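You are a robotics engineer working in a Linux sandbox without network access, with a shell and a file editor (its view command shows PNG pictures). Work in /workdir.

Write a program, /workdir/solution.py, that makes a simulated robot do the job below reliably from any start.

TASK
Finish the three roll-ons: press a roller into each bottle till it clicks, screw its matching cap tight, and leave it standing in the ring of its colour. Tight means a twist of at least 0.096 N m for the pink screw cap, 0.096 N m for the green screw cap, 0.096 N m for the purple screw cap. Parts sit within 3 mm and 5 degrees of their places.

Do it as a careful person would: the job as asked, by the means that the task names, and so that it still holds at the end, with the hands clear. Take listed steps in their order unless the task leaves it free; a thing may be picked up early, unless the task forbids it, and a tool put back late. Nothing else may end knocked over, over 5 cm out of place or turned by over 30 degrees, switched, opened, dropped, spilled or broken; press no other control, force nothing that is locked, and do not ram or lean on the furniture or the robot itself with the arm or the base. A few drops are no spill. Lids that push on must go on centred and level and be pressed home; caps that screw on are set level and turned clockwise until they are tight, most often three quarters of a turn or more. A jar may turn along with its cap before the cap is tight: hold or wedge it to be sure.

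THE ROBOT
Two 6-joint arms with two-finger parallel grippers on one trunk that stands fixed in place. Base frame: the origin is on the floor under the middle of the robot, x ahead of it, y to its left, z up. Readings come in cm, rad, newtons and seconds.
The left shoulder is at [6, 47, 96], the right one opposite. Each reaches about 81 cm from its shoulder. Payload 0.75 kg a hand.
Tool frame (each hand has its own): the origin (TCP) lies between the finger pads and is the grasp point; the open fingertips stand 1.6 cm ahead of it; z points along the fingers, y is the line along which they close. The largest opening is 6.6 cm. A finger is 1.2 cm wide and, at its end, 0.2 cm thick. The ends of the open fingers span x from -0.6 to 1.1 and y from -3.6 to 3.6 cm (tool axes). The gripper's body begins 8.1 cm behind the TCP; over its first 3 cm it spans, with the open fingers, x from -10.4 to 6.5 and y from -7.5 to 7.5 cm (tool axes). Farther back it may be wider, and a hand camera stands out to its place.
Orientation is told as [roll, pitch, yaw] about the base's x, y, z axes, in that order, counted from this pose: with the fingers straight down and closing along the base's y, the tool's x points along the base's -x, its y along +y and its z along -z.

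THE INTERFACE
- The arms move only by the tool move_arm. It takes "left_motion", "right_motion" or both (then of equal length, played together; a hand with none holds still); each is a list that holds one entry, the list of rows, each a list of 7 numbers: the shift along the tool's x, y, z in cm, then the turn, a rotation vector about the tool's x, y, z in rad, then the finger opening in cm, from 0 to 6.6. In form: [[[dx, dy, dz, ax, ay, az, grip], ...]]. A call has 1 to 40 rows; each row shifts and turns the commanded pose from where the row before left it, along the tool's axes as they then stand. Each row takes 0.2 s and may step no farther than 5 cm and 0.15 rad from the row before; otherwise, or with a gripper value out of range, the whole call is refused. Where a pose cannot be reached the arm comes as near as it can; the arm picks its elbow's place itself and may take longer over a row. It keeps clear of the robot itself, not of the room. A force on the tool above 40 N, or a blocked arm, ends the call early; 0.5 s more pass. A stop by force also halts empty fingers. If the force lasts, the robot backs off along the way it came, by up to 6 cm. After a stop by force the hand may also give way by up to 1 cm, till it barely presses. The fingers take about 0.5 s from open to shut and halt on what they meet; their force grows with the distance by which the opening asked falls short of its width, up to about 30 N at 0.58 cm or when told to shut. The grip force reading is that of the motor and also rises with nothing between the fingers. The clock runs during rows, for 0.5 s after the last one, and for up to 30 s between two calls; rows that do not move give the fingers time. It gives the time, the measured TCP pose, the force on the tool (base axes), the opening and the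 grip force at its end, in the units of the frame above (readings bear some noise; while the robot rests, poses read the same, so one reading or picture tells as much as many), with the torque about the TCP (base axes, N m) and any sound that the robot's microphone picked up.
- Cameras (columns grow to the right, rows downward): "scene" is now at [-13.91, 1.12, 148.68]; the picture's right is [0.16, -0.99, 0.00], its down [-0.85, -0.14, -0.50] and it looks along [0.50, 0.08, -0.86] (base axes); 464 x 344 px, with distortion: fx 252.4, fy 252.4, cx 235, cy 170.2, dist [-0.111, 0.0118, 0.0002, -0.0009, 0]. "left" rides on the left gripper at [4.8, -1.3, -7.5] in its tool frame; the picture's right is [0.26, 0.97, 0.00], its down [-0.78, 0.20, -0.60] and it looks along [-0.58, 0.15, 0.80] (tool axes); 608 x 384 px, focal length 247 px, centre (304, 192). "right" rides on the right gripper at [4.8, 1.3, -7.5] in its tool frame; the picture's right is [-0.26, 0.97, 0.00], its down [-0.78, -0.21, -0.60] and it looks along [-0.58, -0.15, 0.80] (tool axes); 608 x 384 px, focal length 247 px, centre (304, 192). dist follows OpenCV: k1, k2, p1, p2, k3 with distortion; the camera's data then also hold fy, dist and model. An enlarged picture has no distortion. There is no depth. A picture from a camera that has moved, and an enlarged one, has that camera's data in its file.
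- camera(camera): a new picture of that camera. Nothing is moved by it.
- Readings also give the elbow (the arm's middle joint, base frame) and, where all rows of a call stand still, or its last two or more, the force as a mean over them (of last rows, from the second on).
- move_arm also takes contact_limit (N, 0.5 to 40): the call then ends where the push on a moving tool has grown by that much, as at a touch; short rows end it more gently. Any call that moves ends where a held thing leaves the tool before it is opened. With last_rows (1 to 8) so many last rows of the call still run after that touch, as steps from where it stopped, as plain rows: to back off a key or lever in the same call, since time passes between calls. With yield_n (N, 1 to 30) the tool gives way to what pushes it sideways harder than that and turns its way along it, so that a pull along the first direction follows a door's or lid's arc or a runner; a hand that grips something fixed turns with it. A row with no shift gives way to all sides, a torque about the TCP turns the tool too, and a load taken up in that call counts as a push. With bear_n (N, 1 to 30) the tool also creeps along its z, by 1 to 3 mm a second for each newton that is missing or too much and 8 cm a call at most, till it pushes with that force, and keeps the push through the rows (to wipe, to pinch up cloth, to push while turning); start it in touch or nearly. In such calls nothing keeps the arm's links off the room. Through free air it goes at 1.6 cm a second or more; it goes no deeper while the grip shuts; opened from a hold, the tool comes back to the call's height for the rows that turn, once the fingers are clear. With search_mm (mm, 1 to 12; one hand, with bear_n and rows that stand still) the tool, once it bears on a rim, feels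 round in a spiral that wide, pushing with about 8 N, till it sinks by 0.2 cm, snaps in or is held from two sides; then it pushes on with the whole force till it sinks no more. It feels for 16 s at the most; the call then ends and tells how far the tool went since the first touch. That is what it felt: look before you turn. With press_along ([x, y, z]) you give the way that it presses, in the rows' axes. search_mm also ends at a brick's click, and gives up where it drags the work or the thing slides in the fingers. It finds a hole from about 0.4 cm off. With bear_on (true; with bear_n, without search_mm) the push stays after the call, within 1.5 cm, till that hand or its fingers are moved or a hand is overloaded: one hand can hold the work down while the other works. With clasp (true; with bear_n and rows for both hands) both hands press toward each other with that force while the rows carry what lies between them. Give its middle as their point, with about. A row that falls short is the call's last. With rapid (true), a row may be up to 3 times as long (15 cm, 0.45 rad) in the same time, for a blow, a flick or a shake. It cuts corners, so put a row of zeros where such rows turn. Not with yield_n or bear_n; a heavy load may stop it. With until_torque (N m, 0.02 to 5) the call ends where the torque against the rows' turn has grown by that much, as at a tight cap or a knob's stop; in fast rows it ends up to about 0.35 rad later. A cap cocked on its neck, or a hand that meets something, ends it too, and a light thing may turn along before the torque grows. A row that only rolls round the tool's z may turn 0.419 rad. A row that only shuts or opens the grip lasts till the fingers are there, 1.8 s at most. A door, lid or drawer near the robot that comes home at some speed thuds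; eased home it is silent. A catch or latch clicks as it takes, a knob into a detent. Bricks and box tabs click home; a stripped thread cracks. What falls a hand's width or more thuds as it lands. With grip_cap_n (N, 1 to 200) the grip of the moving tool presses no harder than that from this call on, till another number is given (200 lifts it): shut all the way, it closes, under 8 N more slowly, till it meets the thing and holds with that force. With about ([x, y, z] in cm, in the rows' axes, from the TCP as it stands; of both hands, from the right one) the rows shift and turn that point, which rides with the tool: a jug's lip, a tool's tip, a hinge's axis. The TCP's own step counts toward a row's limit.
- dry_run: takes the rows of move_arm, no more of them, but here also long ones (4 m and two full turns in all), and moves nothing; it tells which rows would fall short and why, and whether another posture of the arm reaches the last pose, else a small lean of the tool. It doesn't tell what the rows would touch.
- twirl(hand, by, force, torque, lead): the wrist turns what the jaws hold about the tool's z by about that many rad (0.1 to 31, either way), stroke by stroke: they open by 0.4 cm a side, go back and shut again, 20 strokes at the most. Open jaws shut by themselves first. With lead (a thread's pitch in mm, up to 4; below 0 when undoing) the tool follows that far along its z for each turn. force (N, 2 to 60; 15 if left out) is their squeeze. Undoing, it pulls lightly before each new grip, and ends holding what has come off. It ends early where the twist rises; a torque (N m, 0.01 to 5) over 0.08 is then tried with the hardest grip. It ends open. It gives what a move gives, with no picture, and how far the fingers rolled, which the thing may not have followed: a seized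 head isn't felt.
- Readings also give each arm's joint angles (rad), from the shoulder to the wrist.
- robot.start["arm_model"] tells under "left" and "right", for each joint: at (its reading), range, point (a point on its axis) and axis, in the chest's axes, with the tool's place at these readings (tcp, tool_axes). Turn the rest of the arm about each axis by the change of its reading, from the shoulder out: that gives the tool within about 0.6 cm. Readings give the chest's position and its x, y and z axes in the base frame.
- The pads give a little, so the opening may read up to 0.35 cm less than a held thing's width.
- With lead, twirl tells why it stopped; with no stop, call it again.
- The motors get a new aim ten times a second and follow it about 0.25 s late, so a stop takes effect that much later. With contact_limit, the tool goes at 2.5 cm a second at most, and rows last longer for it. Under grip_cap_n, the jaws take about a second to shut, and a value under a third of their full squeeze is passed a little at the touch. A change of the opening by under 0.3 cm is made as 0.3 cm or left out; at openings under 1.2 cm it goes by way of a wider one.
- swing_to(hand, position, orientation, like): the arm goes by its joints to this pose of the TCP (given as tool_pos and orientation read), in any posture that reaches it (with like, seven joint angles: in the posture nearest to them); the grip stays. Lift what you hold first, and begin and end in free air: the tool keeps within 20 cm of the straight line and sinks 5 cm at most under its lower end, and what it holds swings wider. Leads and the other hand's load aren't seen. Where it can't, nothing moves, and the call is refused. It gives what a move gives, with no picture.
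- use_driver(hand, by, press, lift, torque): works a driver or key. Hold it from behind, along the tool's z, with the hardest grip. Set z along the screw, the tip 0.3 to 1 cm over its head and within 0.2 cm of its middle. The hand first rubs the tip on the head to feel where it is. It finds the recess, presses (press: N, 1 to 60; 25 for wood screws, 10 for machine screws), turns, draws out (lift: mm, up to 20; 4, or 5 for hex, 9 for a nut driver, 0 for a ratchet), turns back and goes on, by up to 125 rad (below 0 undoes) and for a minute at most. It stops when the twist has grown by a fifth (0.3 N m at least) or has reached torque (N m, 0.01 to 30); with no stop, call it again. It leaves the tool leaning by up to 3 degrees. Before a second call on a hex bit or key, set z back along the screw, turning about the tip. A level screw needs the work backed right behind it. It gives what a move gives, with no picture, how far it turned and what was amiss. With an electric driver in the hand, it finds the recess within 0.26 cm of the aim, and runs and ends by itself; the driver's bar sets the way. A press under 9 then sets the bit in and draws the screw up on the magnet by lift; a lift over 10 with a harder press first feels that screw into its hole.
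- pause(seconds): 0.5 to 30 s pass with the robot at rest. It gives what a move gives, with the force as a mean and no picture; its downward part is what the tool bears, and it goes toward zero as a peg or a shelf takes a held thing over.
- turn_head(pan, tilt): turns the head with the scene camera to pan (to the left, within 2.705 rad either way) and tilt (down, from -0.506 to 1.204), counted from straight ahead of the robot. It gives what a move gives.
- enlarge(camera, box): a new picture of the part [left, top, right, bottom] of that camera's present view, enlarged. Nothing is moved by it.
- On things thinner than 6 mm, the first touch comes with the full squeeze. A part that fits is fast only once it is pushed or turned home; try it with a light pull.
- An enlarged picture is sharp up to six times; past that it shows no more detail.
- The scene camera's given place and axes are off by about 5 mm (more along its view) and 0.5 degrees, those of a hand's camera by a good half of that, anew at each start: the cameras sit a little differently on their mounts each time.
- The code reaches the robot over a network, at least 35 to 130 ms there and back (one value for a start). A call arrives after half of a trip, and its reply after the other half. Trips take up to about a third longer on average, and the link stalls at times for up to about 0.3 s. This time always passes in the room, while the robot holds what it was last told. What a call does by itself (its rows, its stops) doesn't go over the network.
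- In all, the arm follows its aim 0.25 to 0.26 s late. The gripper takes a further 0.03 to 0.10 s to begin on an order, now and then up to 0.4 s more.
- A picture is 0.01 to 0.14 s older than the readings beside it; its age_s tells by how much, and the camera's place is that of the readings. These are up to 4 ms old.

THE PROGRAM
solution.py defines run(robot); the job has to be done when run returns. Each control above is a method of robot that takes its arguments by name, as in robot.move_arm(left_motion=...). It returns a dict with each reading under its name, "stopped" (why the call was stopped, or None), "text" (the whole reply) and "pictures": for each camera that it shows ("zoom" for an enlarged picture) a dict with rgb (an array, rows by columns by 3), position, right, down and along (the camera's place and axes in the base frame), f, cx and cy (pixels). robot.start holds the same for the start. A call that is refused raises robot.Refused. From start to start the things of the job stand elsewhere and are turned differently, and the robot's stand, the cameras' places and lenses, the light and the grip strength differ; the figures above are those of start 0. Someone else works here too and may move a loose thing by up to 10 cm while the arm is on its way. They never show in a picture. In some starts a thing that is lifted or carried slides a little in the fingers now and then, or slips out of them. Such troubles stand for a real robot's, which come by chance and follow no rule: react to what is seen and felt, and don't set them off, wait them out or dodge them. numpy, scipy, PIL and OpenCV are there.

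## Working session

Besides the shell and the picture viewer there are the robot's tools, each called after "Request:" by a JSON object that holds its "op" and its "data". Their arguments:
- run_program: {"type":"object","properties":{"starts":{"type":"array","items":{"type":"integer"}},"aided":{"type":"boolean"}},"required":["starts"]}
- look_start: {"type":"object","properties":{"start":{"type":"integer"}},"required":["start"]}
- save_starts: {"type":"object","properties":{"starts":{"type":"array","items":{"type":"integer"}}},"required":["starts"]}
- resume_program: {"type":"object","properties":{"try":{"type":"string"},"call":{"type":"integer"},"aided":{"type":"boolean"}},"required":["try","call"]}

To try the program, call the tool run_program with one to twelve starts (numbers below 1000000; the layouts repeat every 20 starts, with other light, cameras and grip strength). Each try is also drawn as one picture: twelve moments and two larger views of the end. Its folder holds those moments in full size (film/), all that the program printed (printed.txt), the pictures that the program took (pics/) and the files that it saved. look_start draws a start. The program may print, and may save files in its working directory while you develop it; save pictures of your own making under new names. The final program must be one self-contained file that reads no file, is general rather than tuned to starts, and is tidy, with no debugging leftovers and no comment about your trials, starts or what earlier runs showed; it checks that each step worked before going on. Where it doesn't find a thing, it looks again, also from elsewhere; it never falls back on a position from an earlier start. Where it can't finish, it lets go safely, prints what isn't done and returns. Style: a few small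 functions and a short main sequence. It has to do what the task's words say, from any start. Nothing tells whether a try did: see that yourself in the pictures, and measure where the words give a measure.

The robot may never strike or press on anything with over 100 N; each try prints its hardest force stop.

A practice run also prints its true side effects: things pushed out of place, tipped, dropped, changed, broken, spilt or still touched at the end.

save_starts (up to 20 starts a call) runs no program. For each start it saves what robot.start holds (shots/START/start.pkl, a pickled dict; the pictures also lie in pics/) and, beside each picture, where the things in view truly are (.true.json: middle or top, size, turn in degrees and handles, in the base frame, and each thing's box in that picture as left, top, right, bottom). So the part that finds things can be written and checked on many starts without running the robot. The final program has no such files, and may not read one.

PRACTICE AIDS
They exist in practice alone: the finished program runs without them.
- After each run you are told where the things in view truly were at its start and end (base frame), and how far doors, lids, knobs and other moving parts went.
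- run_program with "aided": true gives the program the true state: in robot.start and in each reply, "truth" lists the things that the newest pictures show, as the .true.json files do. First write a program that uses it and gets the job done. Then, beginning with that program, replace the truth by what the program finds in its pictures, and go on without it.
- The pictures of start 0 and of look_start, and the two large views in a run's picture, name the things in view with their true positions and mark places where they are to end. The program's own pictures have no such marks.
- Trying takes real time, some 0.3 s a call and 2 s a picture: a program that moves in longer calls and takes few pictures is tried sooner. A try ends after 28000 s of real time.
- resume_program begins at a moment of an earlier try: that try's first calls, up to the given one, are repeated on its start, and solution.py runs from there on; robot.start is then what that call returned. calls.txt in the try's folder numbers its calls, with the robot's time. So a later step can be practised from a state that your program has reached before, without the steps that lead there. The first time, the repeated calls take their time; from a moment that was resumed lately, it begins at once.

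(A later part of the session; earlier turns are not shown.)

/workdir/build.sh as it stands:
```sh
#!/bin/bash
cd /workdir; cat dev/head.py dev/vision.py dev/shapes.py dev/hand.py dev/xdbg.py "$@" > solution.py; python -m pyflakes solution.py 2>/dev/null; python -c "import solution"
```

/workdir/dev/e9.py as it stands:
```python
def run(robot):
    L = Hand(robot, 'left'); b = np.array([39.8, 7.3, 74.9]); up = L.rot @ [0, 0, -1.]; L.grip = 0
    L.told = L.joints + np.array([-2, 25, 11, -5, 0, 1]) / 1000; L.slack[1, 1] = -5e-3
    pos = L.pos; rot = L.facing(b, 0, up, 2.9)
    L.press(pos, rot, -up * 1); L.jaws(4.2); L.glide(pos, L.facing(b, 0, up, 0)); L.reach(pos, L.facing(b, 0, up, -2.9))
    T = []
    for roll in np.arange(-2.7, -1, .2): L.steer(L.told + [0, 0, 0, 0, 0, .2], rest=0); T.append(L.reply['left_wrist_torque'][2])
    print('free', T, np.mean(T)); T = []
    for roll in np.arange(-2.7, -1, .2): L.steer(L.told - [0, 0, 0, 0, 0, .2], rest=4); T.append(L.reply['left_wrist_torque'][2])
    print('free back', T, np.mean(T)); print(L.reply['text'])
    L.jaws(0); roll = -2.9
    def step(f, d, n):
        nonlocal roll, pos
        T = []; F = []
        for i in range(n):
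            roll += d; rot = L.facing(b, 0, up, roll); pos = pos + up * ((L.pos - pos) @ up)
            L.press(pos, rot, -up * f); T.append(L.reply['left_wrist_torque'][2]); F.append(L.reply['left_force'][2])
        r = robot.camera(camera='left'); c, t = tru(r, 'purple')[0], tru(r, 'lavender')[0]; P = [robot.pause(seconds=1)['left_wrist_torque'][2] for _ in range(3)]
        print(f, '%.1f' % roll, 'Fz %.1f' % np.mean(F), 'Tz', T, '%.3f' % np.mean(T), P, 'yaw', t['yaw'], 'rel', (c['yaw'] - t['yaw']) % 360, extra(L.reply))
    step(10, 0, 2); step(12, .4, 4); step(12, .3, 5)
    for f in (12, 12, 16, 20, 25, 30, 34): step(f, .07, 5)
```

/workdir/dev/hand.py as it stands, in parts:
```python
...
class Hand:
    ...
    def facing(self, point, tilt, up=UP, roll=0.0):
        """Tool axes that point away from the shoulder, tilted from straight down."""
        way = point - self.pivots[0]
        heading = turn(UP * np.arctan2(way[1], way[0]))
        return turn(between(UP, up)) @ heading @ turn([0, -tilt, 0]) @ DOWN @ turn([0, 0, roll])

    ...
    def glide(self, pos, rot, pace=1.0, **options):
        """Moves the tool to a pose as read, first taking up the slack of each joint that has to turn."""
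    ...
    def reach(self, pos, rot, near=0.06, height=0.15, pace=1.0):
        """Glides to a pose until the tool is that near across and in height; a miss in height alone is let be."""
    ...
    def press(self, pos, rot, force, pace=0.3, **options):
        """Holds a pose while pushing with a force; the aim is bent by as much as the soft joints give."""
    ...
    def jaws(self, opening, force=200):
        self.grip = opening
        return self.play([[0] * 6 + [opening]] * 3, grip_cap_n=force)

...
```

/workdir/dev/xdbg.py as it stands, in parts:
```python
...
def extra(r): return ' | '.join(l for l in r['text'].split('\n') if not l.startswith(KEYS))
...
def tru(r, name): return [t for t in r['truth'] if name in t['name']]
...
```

Request:
{"op": "resume_program", "data": {"try": "013_start0", "call": 137, "aided": true}}

```text
start 0: the program ran to its end; ended at 322 s after 116 calls; force stops 1, the hardest at 41 N; side effects: bottle purple is still touched; cap purple is still touched; picture: runs/015_start0/film.png
truly, at the start (base frame, cm): counter stand middle [56.5, -4.4, 76.2], turned -47.0 degrees; rose bottle middle [40.4, 16.8, 78.7], turned -47.0 degrees; mint bottle middle [48.2, 8.3, 78.7], turned -47.0 degrees; lavender bottle middle [39.5, 8.2, 78.7], turned -47.0 degrees; roller middle [30.0, 5.2, 76.4], turned -47.0 degrees; pink screw cap middle [64.0, -28.1, 76.6], turned -47.0 degrees; roller middle [33.7, 1.1, 76.4], turned -47.0 degrees; green screw cap middle [73.4, -22.8, 76.6], turned -47.0 degrees; roller middle [37.5, -2.9, 76.4], turned -47.0 degrees; purple screw cap middle [64.0, -19.2, 76.6], turned -47.0 degrees; roll-on kit board middle [53.9, -6.8, 74.9], turned -47.0 degrees
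truly, at the end (base frame, cm): counter stand middle [56.5, -4.4, 76.2], turned -47.0 degrees; rose bottle middle [40.4, 16.8, 78.7], turned -48.0 degrees; mint bottle middle [48.2, 8.3, 78.7], turned -47.0 degrees; lavender bottle middle [38.9, 6.2, 79.0], turned 142.0 degrees; pink screw cap middle [64.0, -28.1, 76.6], turned -47.0 degrees; roller middle [33.7, 1.1, 76.4], turned -47.0 degrees; green screw cap middle [73.4, -22.8, 76.6], turned -47.0 degrees; roller middle [37.4, -3.0, 76.4], turned -47.0 degrees; purple screw cap middle [38.2, 5.1, 83.2], turned 105.0 degrees; roll-on kit board middle [53.9, -6.8, 74.9], turned -47.0 degrees; roll-on leaflet middle [81.0, 14.6, 87.3], turned -48.0 degrees
free [0.0, 0.03, -0.02, 0.04, -0.02, 0.02, -0.03, 0.01, -0.01] 0.0022222222222222227
free back [-0.01, 0.02, 0.07, 0.03, 0.04, 0.04, -0.02, 0.07, 0.02] 0.02888888888888889
time_s: 210.2
left_tool_pos: [40.53, 7.28, 84.66]
left_orientation: [-0.035, -0.021, 0.401]
left_force: [2.3, -3.5, -1.4]
left_mean force: [2.42, -3.16, -1.25]
left_wrist_torque: [0.05, 0.08, 0.02]
left_opening: 4.24
left_grasp_force: 0.1
left_joint angles: [0.859, 0.695, 0.0, 1.237, -0.009, 1.171, 1.262]
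left_elbow: [21.5, 28.99, 115.2]
right_tool_pos: [27.93, -48.0, 102.67]
right_orientation: [0.0, 0.014, -0.044]
right_force: [-0.5, 0.4, -0.2]
right_mean force: [0.2, -0.01, -0.02]
right_wrist_torque: [-0.02, 0.02, 0.01]
right_opening: 5.04
right_grasp_force: 0.1
right_joint angles: [-0.047, -0.447, 0.0, 2.117, 0.0, 1.487, -0.003]
right_elbow: [-1.61, -46.6, 125.6]
left joints allow a turn about the tool's z of: [4.189, -1.745]
chest position: [-0.01, -0.01, 95.99]
chest axes: [[1.0, 0.0, 0.0], [0.0, 1.0, 0.0], [0.0, 0.0, 1.0]]
head pan, tilt: [-0.099, 0.831]
10 -2.9 Fz 16.3 Tz [0.08, 0.1] 0.090 [0.06, 0.06, 0.06] yaw -56.0 rel 62.0 
12 -1.3 Fz 19.2 Tz [0.13, 0.11, 0.1, 0.11] 0.112 [0.07, 0.04, 0.07] yaw -147.0 rel 60.0 
12 0.2 Fz 23.0 Tz [0.09, 0.11, 0.1, 0.06, 0.03] 0.078 [0.02, 0.06, 0.02] yaw -164.0 rel 350.0 
12 0.5 Fz 28.3 Tz [0.06, 0.05, 0.03, 0.07, 0.03] 0.048 [0.0, 0.06, 0.03] yaw -159.0 rel 322.0 
12 0.9 Fz 15.6 Tz [0.02, 0.09, -0.02, 0.01, 0.01] 0.022 [0.03, 0.02, 0.02] yaw -176.0 rel 320.0 stops so far: 1, the hardest at 41 N
16 1.3 Fz 12.1 Tz [-0.01, 0.05, 0.06, 0.0, 0.03] 0.026 [0.06, 0.05, 0.07] yaw 163.0 rel 319.0 stops so far: 1, the hardest at 41 N
20 1.6 Fz 24.1 Tz [0.05, 0.19, 0.18, 0.23, 0.2] 0.170 [0.23, 0.18, 0.18] yaw 155.0 rel 319.0 stops so far: 1, the hardest at 41 N
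25 2.0 Fz 28.9 Tz [0.2, 0.23, 0.24, 0.31, 0.29] 0.254 [0.27, 0.23, 0.2] yaw 150.0 rel 321.0 stops so far: 1, the hardest at 41 N
30 2.3 Fz 29.0 Tz [0.21, 0.28, 0.34, 0.26, 0.29] 0.276 [0.25, 0.24, 0.19] yaw 147.0 rel 321.0 left hand out of reach, approached as far as the arm can: row 2 (row 2: joint 6 at its end (1 is at the shoulder); short by 0.4 cm and 0.035 rad) | stops so far: 1, the hardest at 41 N
34 2.6 Fz 28.1 Tz [0.26, 0.28, 0.32, 0.23, 0.25] 0.268 [0.23, 0.23, 0.23] yaw 142.0 rel 323.0 stops so far: 1, the hardest at 41 N
```

```bash
cd /workdir; python - <<'E'
s=open('dev/e9.py').read()
a=s.index("    T = []\n    for roll"); b=s.index("    L.jaws(0); roll")
s=s[:a]+s[b:]
s=s.replace("step(10, 0, 2); step(12, .4, 4); step(12, .3, 5)","step(10, 0, 2); step(12, .4, 4); step(12, .35, 5)").replace("(12, 12, 16, 20, 25, 30, 34): step(f, .07, 5)","(8, 8, 12, 16, 20, 25, 30): step(f, .065, 5)")
open('dev/e9.py','w').write(s)
E
./build.sh dev/lib1.py dev/e9.py
```

```text
(no output)
```

Request:
{"op": "resume_program", "data": {"try": "013_start0", "call": 137, "aided": true}}

```text
start 0: the program ran to its end; ended at 291 s after 98 calls; force stops 0; side effects: cap purple is still touched; picture: runs/016_start0/film.png
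truly, at the start (base frame, cm): counter stand middle [56.5, -4.4, 76.2], turned -47.0 degrees; rose bottle middle [40.4, 16.8, 78.7], turned -47.0 degrees; mint bottle middle [48.2, 8.3, 78.7], turned -47.0 degrees; lavender bottle middle [39.5, 8.2, 78.7], turned -47.0 degrees; roller middle [30.0, 5.2, 76.4], turned -47.0 degrees; pink screw cap middle [64.0, -28.1, 76.6], turned -47.0 degrees; roller middle [33.7, 1.1, 76.4], turned -47.0 degrees; green screw cap middle [73.4, -22.8, 76.6], turned -47.0 degrees; roller middle [37.5, -2.9, 76.4], turned -47.0 degrees; purple screw cap middle [64.0, -19.2, 76.6], turned -47.0 degrees; roll-on kit board middle [53.9, -6.8, 74.9], turned -47.0 degrees
truly, at the end (base frame, cm): counter stand middle [56.6, -4.4, 76.2], turned -48.0 degrees; rose bottle middle [40.5, 16.8, 78.7], turned -48.0 degrees; lavender bottle middle [39.8, 7.6, 78.7], turned -171.0 degrees; pink screw cap middle [64.0, -28.1, 76.6], turned -47.0 degrees; roller middle [33.8, 1.2, 76.4], turned -47.0 degrees; green screw cap middle [73.5, -22.8, 76.6], turned -47.0 degrees; roller middle [37.5, -2.9, 76.4], turned -47.0 degrees; purple screw cap middle [39.8, 7.6, 83.1], turned 51.0 degrees; roll-on kit board middle [54.0, -6.8, 74.9], turned -47.0 degrees; roll-on leaflet middle [81.0, 14.6, 87.3], turned -48.0 degrees
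10 -2.9 Fz 9.3 Tz [0.0, -0.02] -0.010 [0.01, 0.0, 0.04] yaw -56.0 rel 67.0 
12 -1.3 Fz 13.4 Tz [0.05, 0.08, 0.05, 0.02] 0.050 [0.05, 0.03, 0.05] yaw -58.0 rel 338.0 
12 0.4 Fz 16.7 Tz [0.07, 0.1, 0.04, 0.08, 0.08] 0.074 [0.06, 0.04, 0.03] yaw -60.0 rel 240.0 
8 0.8 Fz 10.3 Tz [0.07, 0.1, 0.06, 0.11, 0.05] 0.078 [0.06, 0.02, 0.03] yaw -72.0 rel 233.0 
8 1.1 Fz 11.2 Tz [0.07, 0.03, 0.05, 0.06, 0.0] 0.042 [0.05, 0.03, 0.02] yaw -89.0 rel 231.0 
12 1.4 Fz 17.0 Tz [0.12, 0.13, 0.11, 0.07, 0.06] 0.098 [0.05, 0.06, 0.05] yaw -103.0 rel 227.0 
16 1.7 Fz 18.9 Tz [0.08, 0.11, 0.09, 0.13, 0.13] 0.108 [0.02, 0.02, 0.05] yaw -117.0 rel 224.0 
20 2.1 Fz 21.2 Tz [0.11, 0.12, 0.1, 0.09, 0.07] 0.098 [0.03, 0.05, 0.01] yaw -135.0 rel 223.0 
25 2.4 Fz 22.0 Tz [0.07, 0.12, 0.1, 0.15, 0.19] 0.126 [0.07, 0.08, 0.11] yaw -151.0 rel 221.0 
30 2.7 Fz 26.8 Tz [0.1, 0.12, 0.13, 0.09, 0.13] 0.114 [0.08, 0.06, 0.04] yaw -170.0 rel 222.0
```

```bash
cd /workdir; python - <<'E'
s=open('dev/e9.py').read()
a=s.index("    def step(")
s=s[:a]+'''    def step(f, d, n, **kw):
        nonlocal roll, pos
        T = []; F = []; S = []
        for i in range(n):
            roll += d; rot = L.facing(b, 0, up, roll); pos = pos + up * ((L.pos - pos) @ up)
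            L.press(pos, rot, -up * f, **kw); T.append(L.reply['left_wrist_torque'][2]); F.append(L.reply['left_force'][2]); S.append(L.reply['stopped'])
        r = robot.camera(camera='left'); c, t = tru(r, 'purple')[0], tru(r, 'lavender')[0]
        print(f, '%.1f' % roll, 'Fz %.1f' % np.mean(F), 'Tz', T, L.pos, np.round(1000 * (L.told - L.joints)).astype(int), t['centre'], t['tilt'], 'yaw', t['yaw'], 'rel', (c['yaw'] - t['yaw']) % 360, extra(L.reply), [s for s in S if s])
    def regrip():
        nonlocal roll
        L.press(pos, L.facing(b, 0, up, roll), -up * 1); L.jaws(4.2); L.glide(pos, L.facing(b, 0, up, 0)); L.reach(pos, L.facing(b, 0, up, -2.9)); L.jaws(0); roll = -2.9
    step(10, 0, 2); step(12, .8, 4); step(12, .6, 2); step(16, 0, 1); step(16, .6, 2); regrip()
    for f in (16, 20, 24, 28, 32): step(f, 0, 1); step(f, .55, 2)
    regrip(); step(15, 0, 1); step(28, 0, 2); step(28, 1.0, 1, until_torque=0.12)
'''
open('dev/e9.py','w').write(s)
E
./build.sh dev/lib1.py dev/e9.py
```

```text
(no output)
```

Request:
{"op": "resume_program", "data": {"try": "013_start0", "call": 137, "aided": true}}

```text
start 0: the program ran to its end; ended at 291 s after 78 calls; force stops 0; side effects: bottle purple is still touched; cap purple is still touched; picture: runs/017_start0/film.png
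truly, at the start (base frame, cm): counter stand middle [56.5, -4.4, 76.2], turned -47.0 degrees; rose bottle middle [40.4, 16.8, 78.7], turned -47.0 degrees; mint bottle middle [48.2, 8.3, 78.7], turned -47.0 degrees; lavender bottle middle [39.5, 8.2, 78.7], turned -47.0 degrees; roller middle [30.0, 5.2, 76.4], turned -47.0 degrees; pink screw cap middle [64.0, -28.1, 76.6], turned -47.0 degrees; roller middle [33.7, 1.1, 76.4], turned -47.0 degrees; green screw cap middle [73.4, -22.8, 76.6], turned -47.0 degrees; roller middle [37.5, -2.9, 76.4], turned -47.0 degrees; purple screw cap middle [64.0, -19.2, 76.6], turned -47.0 degrees; roll-on kit board middle [53.9, -6.8, 74.9], turned -47.0 degrees
truly, at the end (base frame, cm): counter stand middle [56.6, -4.4, 76.2], turned -48.0 degrees; rose bottle middle [40.5, 16.8, 78.7], turned -48.0 degrees; mint bottle middle [48.3, 8.3, 78.7], turned -47.0 degrees; lavender bottle middle [40.1, 7.3, 78.8], turned -104.0 degrees; pink screw cap middle [64.0, -28.1, 76.6], turned -47.0 degrees; roller middle [33.8, 1.2, 76.4], turned -47.0 degrees; green screw cap middle [73.5, -22.8, 76.6], turned -47.0 degrees; roller middle [37.5, -2.9, 76.4], turned -47.0 degrees; purple screw cap middle [40.1, 7.4, 83.1], turned 116.0 degrees; roll-on kit board middle [54.0, -6.8, 74.9], turned -47.0 degrees; roll-on leaflet middle [81.0, 14.6, 87.3], turned -48.0 degrees
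10 -2.9 Fz 13.6 Tz [0.03, 0.03] [39.9   7.01 84.13] [-1 13 13 -3 -2  4] [39.9, 7.4, 78.7] 0 yaw -56.0 rel 67.0  []
12 0.3 Fz 17.3 Tz [0.06, 0.03, 0.03, 0.06] [39.89  7.   84.  ] [ 3 15 18 -2 -6 -3] [39.9, 7.4, 78.7] 0 yaw -58.0 rel 247.0  []
12 1.5 Fz 19.8 Tz [0.16, 0.16] [39.74  6.92 83.92] [ 2 16 15 -6 -4 -7] [39.8, 7.4, 78.7] 0 yaw -102.0 rel 222.0  []
16 1.5 Fz 18.6 Tz [0.09] [39.75  6.94 83.93] [-2 25 16 -5 -3  2] [39.8, 7.4, 78.7] 0 yaw -103.0 rel 223.0  []
16 2.7 Fz 18.1 Tz [0.17, 0.15] [39.93  7.09 83.91] [  2  26  13  -1  -3 -10] [40.0, 7.5, 78.7] 0 yaw -171.0 rel 223.0  []
16 -2.9 Fz 17.1 Tz [0.07] [39.94  7.24 83.85] [-3 19 11 -6  2  6] [39.9, 7.6, 78.7] 1 yaw -172.0 rel 223.0  []
16 -1.8 Fz 18.2 Tz [0.11, 0.11] [39.95  6.94 83.83] [ 3 17 19 -7 -1 -8] [39.9, 7.3, 78.7] 1 yaw 127.0 rel 222.0  []
20 -1.8 Fz 24.2 Tz [0.07] [39.93  6.95 83.82] [ 1 25 19 -5  6 -1] [39.9, 7.3, 78.7] 0 yaw 126.0 rel 223.0  []
20 -0.7 Fz 18.7 Tz [0.14, 0.12] [39.78  7.13 83.78] [ 2 28 14 -2 -3 -6] [39.7, 7.5, 78.7] 0 yaw 65.0 rel 222.0  []
24 -0.7 Fz 25.4 Tz [0.08] [39.85  7.09 83.76] [ 0 35 17 -1 -4  2] [39.8, 7.5, 78.7] 1 yaw 64.0 rel 222.0  []
24 0.4 Fz 23.4 Tz [0.18, 0.17] [40.01  7.01 83.71] [ 8 33 22 -2 -5 -4] [40.0, 7.4, 78.7] 0 yaw 4.0 rel 220.0  []
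28 0.4 Fz 25.4 Tz [0.04] [40.    7.   83.62] [ 6 39 24  1  0  0] [40.0, 7.4, 78.7] 0 yaw 4.0 rel 220.0  []
28 1.5 Fz 25.3 Tz [0.17, 0.12] [39.75  6.88 83.48] [ 4 37 28 -4 -5 -3] [39.8, 7.3, 78.7] 0 yaw -57.0 rel 220.0  []
32 1.5 Fz 26.6 Tz [0.03] [39.75  6.9  83.43] [ 0 44 32 -4 -6  2] [39.8, 7.3, 78.7] 0 yaw -57.0 rel 219.0  []
32 2.6 Fz 28.8 Tz [0.08, 0.2] [39.92  7.2  82.62] [  3  48  22  -7 -11  -8] [39.8, 7.6, 78.7] 1 yaw -101.0 rel 219.0  []
15 -2.9 Fz 15.4 Tz [0.02] [39.94  6.98 82.66] [-6 17 17 -6 -5  4] [40.0, 7.2, 78.7] 0 yaw -102.0 rel 219.0  []
28 -2.9 Fz 24.3 Tz [-0.04, 0.08] [39.99  7.09 82.6 ] [ -7  41  27 -16  -7  14] [40.0, 7.3, 78.7] 1 yaw -102.0 rel 219.0  []
28 -1.9 Fz 0.4 Tz [-0.03] [40.04  7.14 82.67] [  -4   42   28  -14  -11 -954] [40.1, 7.3, 78.8] 0 yaw -104.0 rel 220.0 stopped in row 3 (left hand): the torque grew by the amount asked; the commanded pose is now the measured one ['stopped in row 3 (left hand): the torque grew by the amount asked; the commanded pose is now the measured one']
```

```bash
cd /workdir && cat build.sh && cat dev/head.py dev/vision.py dev/shapes.py
```

```text
#!/bin/bash
cd /workdir; cat dev/head.py dev/vision.py dev/shapes.py dev/hand.py dev/xdbg.py "$@" > solution.py; python -m pyflakes solution.py 2>/dev/null; python -c "import solution"
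import cv2
import numpy as np
from scipy.ndimage import gaussian_filter1d, map_coordinates
from scipy.spatial.transform import Rotation

UP = np.array([0.0, 0.0, 1.0])
DOWN = np.diag([-1.0, 1.0, -1.0])
HUES = {"purple": 58, "green": -132, "pink": 7}
WOOD = np.array([0.09, -0.19])


def unit(v):
    return v / np.maximum(np.linalg.norm(v, axis=-1, keepdims=True), 1e-9)


def turn(vector):
    return Rotation.from_rotvec(vector).as_matrix()


def turn_of(matrix):
    return Rotation.from_matrix(matrix).as_rotvec()


def between(a, b):
    """The shortest rotation vector that takes direction a to direction b."""
    return unit(np.cross(a, b)) * np.arctan2(np.linalg.norm(np.cross(a, b)), a @ b)


class Shape:
    """A round body: its profile (radius, height, painted) from foot to top, and circles that show on it."""

    def __init__(self, profile, marks=(), flat=False, dish=0.0):
        self.r, self.z, self.paint = np.array(profile, float).T
        self.z = self.z + 1e-5 * np.arange(len(self.z))
        self.marks, self.flat, self.dish = marks, flat, dish
        self.height, self.radius = self.z[-1], self.r.max()

    def hit(self, points, directions, margin=-0.015):
        """Which rays, given in the body's own axes, pass through it, and the paint that they meet."""
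        p = points[:, None] + directions[:, None] * np.geomspace(0.05, 16, 90)[:, None]
        reach = np.interp(p[..., 2], self.z, self.r + margin, left=-1, right=-1)
        inside = (np.hypot(p[..., 0], p[..., 1]) < reach) & (p[..., 2] < self.height - self.dish)
        heights = p[np.arange(len(p)), inside.argmax(1), 2]
        return inside.any(1), inside.any(1) * self.paint[np.searchsorted(self.z, heights) - 1]

    def edges(self, eye, gap):
        """Rows of (point, tangent, outward, painted outline) as seen from eye = (x, 0, z)."""
        normals = unit(np.c_[np.diff(self.z), -np.diff(self.r)])
        rows = []

        def add(r, z, phi, along, normal, paint):
            r, z, phi = np.broadcast_arrays(r, z, phi)
            c, s, one = np.cos(phi), np.sin(phi), np.ones(len(phi))
            tangent = np.c_[-s, c, 0 * s] if along is None else np.c_[along[0] * c, along[0] * s, along[1] * one]
            rows.append(np.c_[r * c, r * s, z, tangent, normal[0] * c, normal[0] * s, normal[1] * one, paint * one])

        def circle(r):
            return np.linspace(-np.pi, np.pi, max(12, int(2 * np.pi * r / gap)), endpoint=False)

        for i, (nr, nz) in enumerate(normals):
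            r, z, length = self.r[i], self.z[i], np.hypot(self.r[i + 1] - self.r[i], self.z[i + 1] - self.z[i])
            cosine = (r - nz / nr * (eye[2] - z)) / eye[0]
            if abs(cosine) < 1 and length > gap / 2:
                t = np.arange(gap / 2, length, gap)
                for side in (1, -1):
                    add(r - nz * t, z + nr * t, side * np.arccos(cosine), (-nz, nr), (nr, nz), self.paint[i])
            if i and r > 0:
                phi = circle(r)
                facing = [n[0] * (eye[0] * np.cos(phi) - r) + n[1] * (eye[2] - z) > 0 for n in normals[i - 1:i + 1]]
                add(r, z, phi[facing[0] != facing[1]], None, normals[i - 1] + normals[i], self.paint[i - 1:i + 1].max())
        for r, z, *away in self.marks:
            add(r, z, circle(r), None, away or (1, 0), 2 if away else np.nan)
        rows = np.vstack(rows)
        rows = rows[~self.hit(rows[:, :3], unit(eye - rows[:, :3]))[0]]
        rows[:, 9] -= self.hit(rows[:, :3], unit(rows[:, :3] - eye))[1]
        rows[rows[:, 9] < 0, 6:] *= -1
        return rows


class Thing:
    """A shape of some colour with its foot at a place and its axis in a direction."""

    def __init__(self, shape, colour, foot, axis=UP):
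        self.shape, self.colour, self.foot, self.axis = shape, colour, np.array(foot, float), unit(np.array(axis, float))
        self.match = 0.0

    def at(self, height):
        return self.foot + height * self.axis

    def moved(self, rotation, shift):
        return Thing(self.shape, self.colour, rotation @ self.foot + shift, rotation @ self.axis)

    def axes(self, eye):
        y = unit(np.cross(self.axis, eye - self.foot + [1e-6, 2e-6, 0]))
        return np.array([np.cross(y, self.axis), y, self.axis])

    def hides(self, points, eye):
        axes = self.axes(eye)
        return self.shape.hit((points - self.foot) @ axes.T, unit(eye - points) @ axes.T, margin=0.08)[0]


def chroma(rgb):
    light = np.log(cv2.GaussianBlur(rgb, (0, 0), 0.8) + 8)
    return light[..., [0, 2]] - light[..., [1]]


def colour_cast(rgb):
    """The tint of a camera, from the yellowest large surface in its picture: the wooden board."""
    tints = chroma(rgb.astype(np.float32))[rgb.max(2) > 70]
    yellow = tints @ unit(WOOD)
    counts, levels = np.histogram(yellow, 100, (-0.2, 0.8))
    share = gaussian_filter1d(counts / len(yellow), 2)
    peaks = [i for i in range(1, 99) if share[i - 1] <= share[i] > max(share[i + 1], 0.003)]
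    return np.median(tints[abs(yellow - levels[peaks[-1]]) < 0.05], 0) - WOOD


class View:
    """A picture without distortion, and its camera."""

    def __init__(self, picture, cast, shift=0.0):
        self.rgb = picture["rgb"].astype(np.float32)
        self.axes = Rotation.from_matrix([picture[k] for k in ("right", "down", "along")]).as_matrix()
        self.eye = np.array(picture["position"]) + shift
        self.f, self.centre = picture["f"], np.array([picture["cx"], picture["cy"]]) - 0.5
        self.tint = chroma(self.rgb) - cast
        self.free = np.ones(self.rgb.shape[:2], np.uint8)

    def project(self, points):
        p = (points - self.eye) @ self.axes.T
        return p[..., :2] / np.maximum(p[..., 2:], 0.5) * self.f + self.centre

    def ray(self, pixel):
        return np.append((pixel - self.centre) / self.f, 1) @ self.axes

    def depth(self, point):
        return (point - self.eye) @ self.axes[2]

    def paint(self, colour):
        """How much each pixel looks like that colour, from 0 to 1."""
        a, b = self.tint[..., 0], self.tint[..., 1]
        if colour == "white":
            return np.clip((0.32 - np.hypot(a, b)) / 0.2, -1, 1)
        c, s = np.cos(np.radians(HUES[colour])), np.sin(np.radians(HUES[colour]))
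        return np.clip((a * c + b * s - 1.3 * abs(b * c - a * s) - 0.06) / 0.12, 0, 1)

    def sample(self, image, pixels):
        return map_coordinates(image, np.moveaxis(pixels, -1, 0)[::-1], order=1, mode="constant")

    def outline(self, thing, others=(), gap=4.0):
        """A thing's visible edges: points, their pixels, the outward direction there, and which border its paint."""
        axes = thing.axes(self.eye)
        size = max(self.depth(thing.at(thing.shape.height / 2)), 3) / self.f
        rows = thing.shape.edges(axes @ (self.eye - thing.foot), np.clip(gap * size, 0.03, 0.3))
        for other in others:
            rows = rows[~other.hides(rows[:, :3] @ axes + thing.foot, self.eye)]
        points = rows[:, :3] @ axes + thing.foot
        pixels = self.project(points)
        tangent, outward = (self.project(points + 0.01 * rows[:, k:k + 3] @ axes) - pixels for k in (3, 6))
        normals = unit(tangent)[:, ::-1] * [1, -1]
        normals *= np.where((normals * outward).sum(1) < 0, -1, 1)[:, None]
        return points, pixels, normals, rows[:, 9] > 0

    def scores(self, thing):
        """How well a thing's outline fits its colour for each shift in the picture, and the pixel that is not shifted."""
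        _, pixels, normals, painted = self.outline(thing, gap=2)
        pixels, normals = pixels[painted], normals[painted]
        size = thing.shape.radius * self.f / self.depth(thing.at(thing.shape.height / 2))
        shrink = min(1.0, 14 / size)
        band = 0.2 if thing.shape.flat else 0.3
        middle = self.project(thing.at(thing.shape.height / 2))
        reach = int(abs(pixels - middle).max() * shrink) + 7
        mask = np.zeros((2 * reach + 1, 2 * reach + 1), np.float32)
        for offset in (-band, -band / 2, band / 2, band):
            spots = np.rint((pixels - middle + normals * offset * size / (1 + thing.shape.flat)) * shrink).astype(int) + reach
            np.add.at(mask, (spots[:, 1], spots[:, 0]), -np.sign(offset) / (2 * len(pixels)))
        paint = cv2.resize(self.paint(thing.colour) * self.free, None, fx=shrink, fy=shrink, interpolation=cv2.INTER_AREA)
        score = cv2.filter2D(paint, -1, mask, borderType=cv2.BORDER_CONSTANT)
        return cv2.resize(score, self.free.shape[::-1], interpolation=cv2.INTER_CUBIC), middle

    def search(self, thing, within):
        """Slides a thing to where its colour shows best, within so many cm."""
        best, middle = None, thing.at(thing.shape.height / 2)
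        depth = self.depth(middle)
        rows, columns = np.indices(self.free.shape)
        for deeper in np.linspace(-1, 1, 5) * min(0.7 * within, 0.25 * depth):
            trial = thing.moved(np.eye(3), (middle - self.eye) * deeper / depth)
            score, (u, v) = self.scores(trial)
            score = score - 0.15 * (np.hypot(columns - u, rows - v) * depth / self.f / within) ** 4
            pixel = np.array(np.unravel_index(score.argmax(), score.shape))[::-1]
            if best is None or score.max() > best.match:
                best = thing.moved(np.eye(3), self.eye + self.ray(pixel) * (depth + deeper) - middle)
                best.match = score.max()
        return best

    def nearest_edges(self, pixels, normals, reach, paint, painted, rough):
        """How far out along each normal the best edge lies, how strong it is, and whether it is in plain view."""
        steps = np.arange(-np.ceil(reach) - 5, np.ceil(reach) + 6)
        sideways = normals[:, None, None, ::-1] * [1, -1] * np.array([-1.5, 0, 1.5])[:, None]
        spots = pixels[:, None, None] + normals[:, None, None] * steps[:, None, None] + sideways

        def slope(layer, blur):
            return gaussian_filter1d(self.sample(layer, spots).mean(2), blur, order=1)

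        border = np.maximum(-slope(paint, 1.6), 0) / 0.06
        strength = border if rough else np.linalg.norm([slope(self.rgb[..., k], 1.0) for k in range(3)], axis=0) / 3
        crest = (strength >= np.roll(strength, 1, 1)) & (strength >= np.roll(strength, -1, 1)) & (abs(steps) <= reach + 0.5)
        merit = crest * np.sqrt(strength) * np.exp(-0.5 * (steps / reach) ** 2)
        merit[painted] *= np.clip(border[painted], 0.1, 1)
        n, k = np.arange(len(pixels)), np.clip(merit.argmax(1), 1, len(steps) - 2)
        before, peak, after = (strength[n, k + d] for d in (-1, 0, 1))
        found = steps[k] + np.clip(0.5 * (before - after) / np.minimum(before - 2 * peak + after, -1e-6), -0.5, 0.5)
        clear = self.sample(self.free, pixels + normals * found[:, None]) * self.sample(self.free, pixels) > 0
        return found, np.clip(peak - 0.3, 0, 1) * (merit[n, k] > 0) * clear, clear

    def refine(self, thing, lean, others=(), roam=1.0, rough=True):
        """Fits place and axis to the edges; lean (rad) and roam (cm) tell how far off they may be."""
        first, height = thing, thing.shape.height / 2
        size = thing.shape.radius * self.f / self.depth(thing.at(height))
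        paint = self.paint(thing.colour)
        for stage, reach in enumerate([0.25, 0.18, 0.12, 0.08] * rough + [0.08, 0.06, 0.04, 0.03, 0.03], -4 * rough):
            reach = max(size * reach, 1.5)
            points, pixels, normals, painted = self.outline(thing, others)
            if stage < 0:
                points, pixels, normals, painted = points[painted], pixels[painted], normals[painted], painted[painted]
            if len(points) < 8:
                thing.match = 0.0
                return thing
            found, weight, clear = self.nearest_edges(pixels, normals, reach, paint, painted, stage < 0)
            middle, across = thing.at(height), thing.axes(self.eye)[:2]
            ways = [*np.eye(3), *(np.cross(a, points - middle) for a in across)]
            slope = np.array([((self.project(points + 1e-3 * w) - pixels) * normals).sum(1) / 1e-3 for w in ways]).T
            hold = np.array([roam] * 3 + [lean] * 2) ** -2.0 * (0.05 * size ** 2 if stage < 0 else 4)
            back = np.r_[first.at(height) - middle, across @ between(thing.axis, first.axis)]
            step = np.zeros(5)
            for spread in np.geomspace(reach, max(reach / 4, 0.6), 6):
                w = weight / (1 + ((found - slope @ step) / spread) ** 2) ** 2
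                step = np.linalg.solve(slope.T * w @ slope + np.diag(hold), slope.T * w @ found + hold * back)
            axis = turn(step[3:] @ across) @ thing.axis
            thing = Thing(thing.shape, thing.colour, middle + step[:3] - height * axis, axis)
        close = abs(found - slope @ step) < max(1.0, 0.015 * size)
        thing.match = (close * (weight > 0.2)).sum() / max(clear.sum(), 0.4 * len(clear))
        thing.doubt = np.sqrt(np.diag(np.linalg.inv(slope.T * w @ slope + np.diag(hold)))) * 2
        return thing

    def locate(self, thing, within, lean, others=()):
        """Finds a thing near where it is expected, trying several leans toward the camera."""
        start = self.search(thing, within)
        across, top = start.axes(self.eye)[:2], start.at(0.8 * start.shape.height)
        ways = [(0, 0)] + [(np.sin(a), np.cos(a)) for a in np.arange(6 * (lean > 0.04)) * np.pi / 3]
        leans = [turn(0.9 * lean * np.array(way) @ across) for way in ways]
        best = max((self.refine(start.moved(r, top - r @ top), lean, others) for r in leans), key=lambda t: t.match)
        return self.refine(best, lean, others, rough=False)


BALL = [(0.78 * np.cos(a), 1.76 + 0.78 * np.sin(a), 1) for a in (0.6, 0.8, 1.0, 1.2, 1.4)] + [(0, 2.54, 1)]
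HOUSING = [(1.05, 0.7, 1), (1.05, 0.9, 1), (0.975, 0.94, 1), (0.975, 1.71, 1), (0.83, 2.035, 1), (0.72, 2.035, 1)] + BALL
COLLARS = [(1.05, 0.9), (0.975, 0.94), (0.83, 2.035)]
CUPPED = Shape([(0, -0.2, -1), (1.3, -0.2, -1), (1.3, 0.636, -1), (1.244, 0.7, -1)] + HOUSING,
               COLLARS + [(1.3, 0.636), (1.05, 0.7, 0, -1)])
ROLLER = Shape([(0, 0, 1), (0.63, 0, 1), (0.74, 0.15, 1), (0.74, 0.7, 1)] + HOUSING, COLLARS)
BODY = [(0, 0, 1), (1.505, 0, 1), (1.6, 0.1, 1), (1.6, 2.17, 0), (1.6, 5.39, 1), (1.6, 5.95, 1), (1.487, 6.256, 1)]
LABEL = [(1.61, 2.17, 0, 1), (1.61, 5.39, 0, -1)]
BOTTLE = Shape(BODY + [(1.04, 6.41, 1), (1.04, 7.5, 1), (1.055, 7.64, 1), (1.0, 7.68, 1), (0, 7.68, 1)],
               LABEL + [(0.748, 7.615), (1.055, 7.64)], dish=0.14)
CAP = Shape([(0, 0, 1), (1.41, 0, 1), (1.45, 0.045, 1), (1.45, 3.29, 1), (1.297, 3.447, 1), (0, 3.447, 1)], [(1.45, 3.29)])
RING = Shape([(0, 0, 1), (2.45, 0, 1), (2.45, 0.01, 1), (0, 0.01, 1)], [(1.858, 0.02, -1, 0)], flat=True)
LOADED = Shape(BODY + [(1.04, 6.41, 1)] + [(r, z + 6.98, 0) for r, z, _ in HOUSING],
               LABEL + [(1.05, 7.68, 0, 1), (0.83, 9.015)])
TRUNK = Shape(BODY + [(1.04, 6.41, 1), (0, 6.41, 1)], LABEL)
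```

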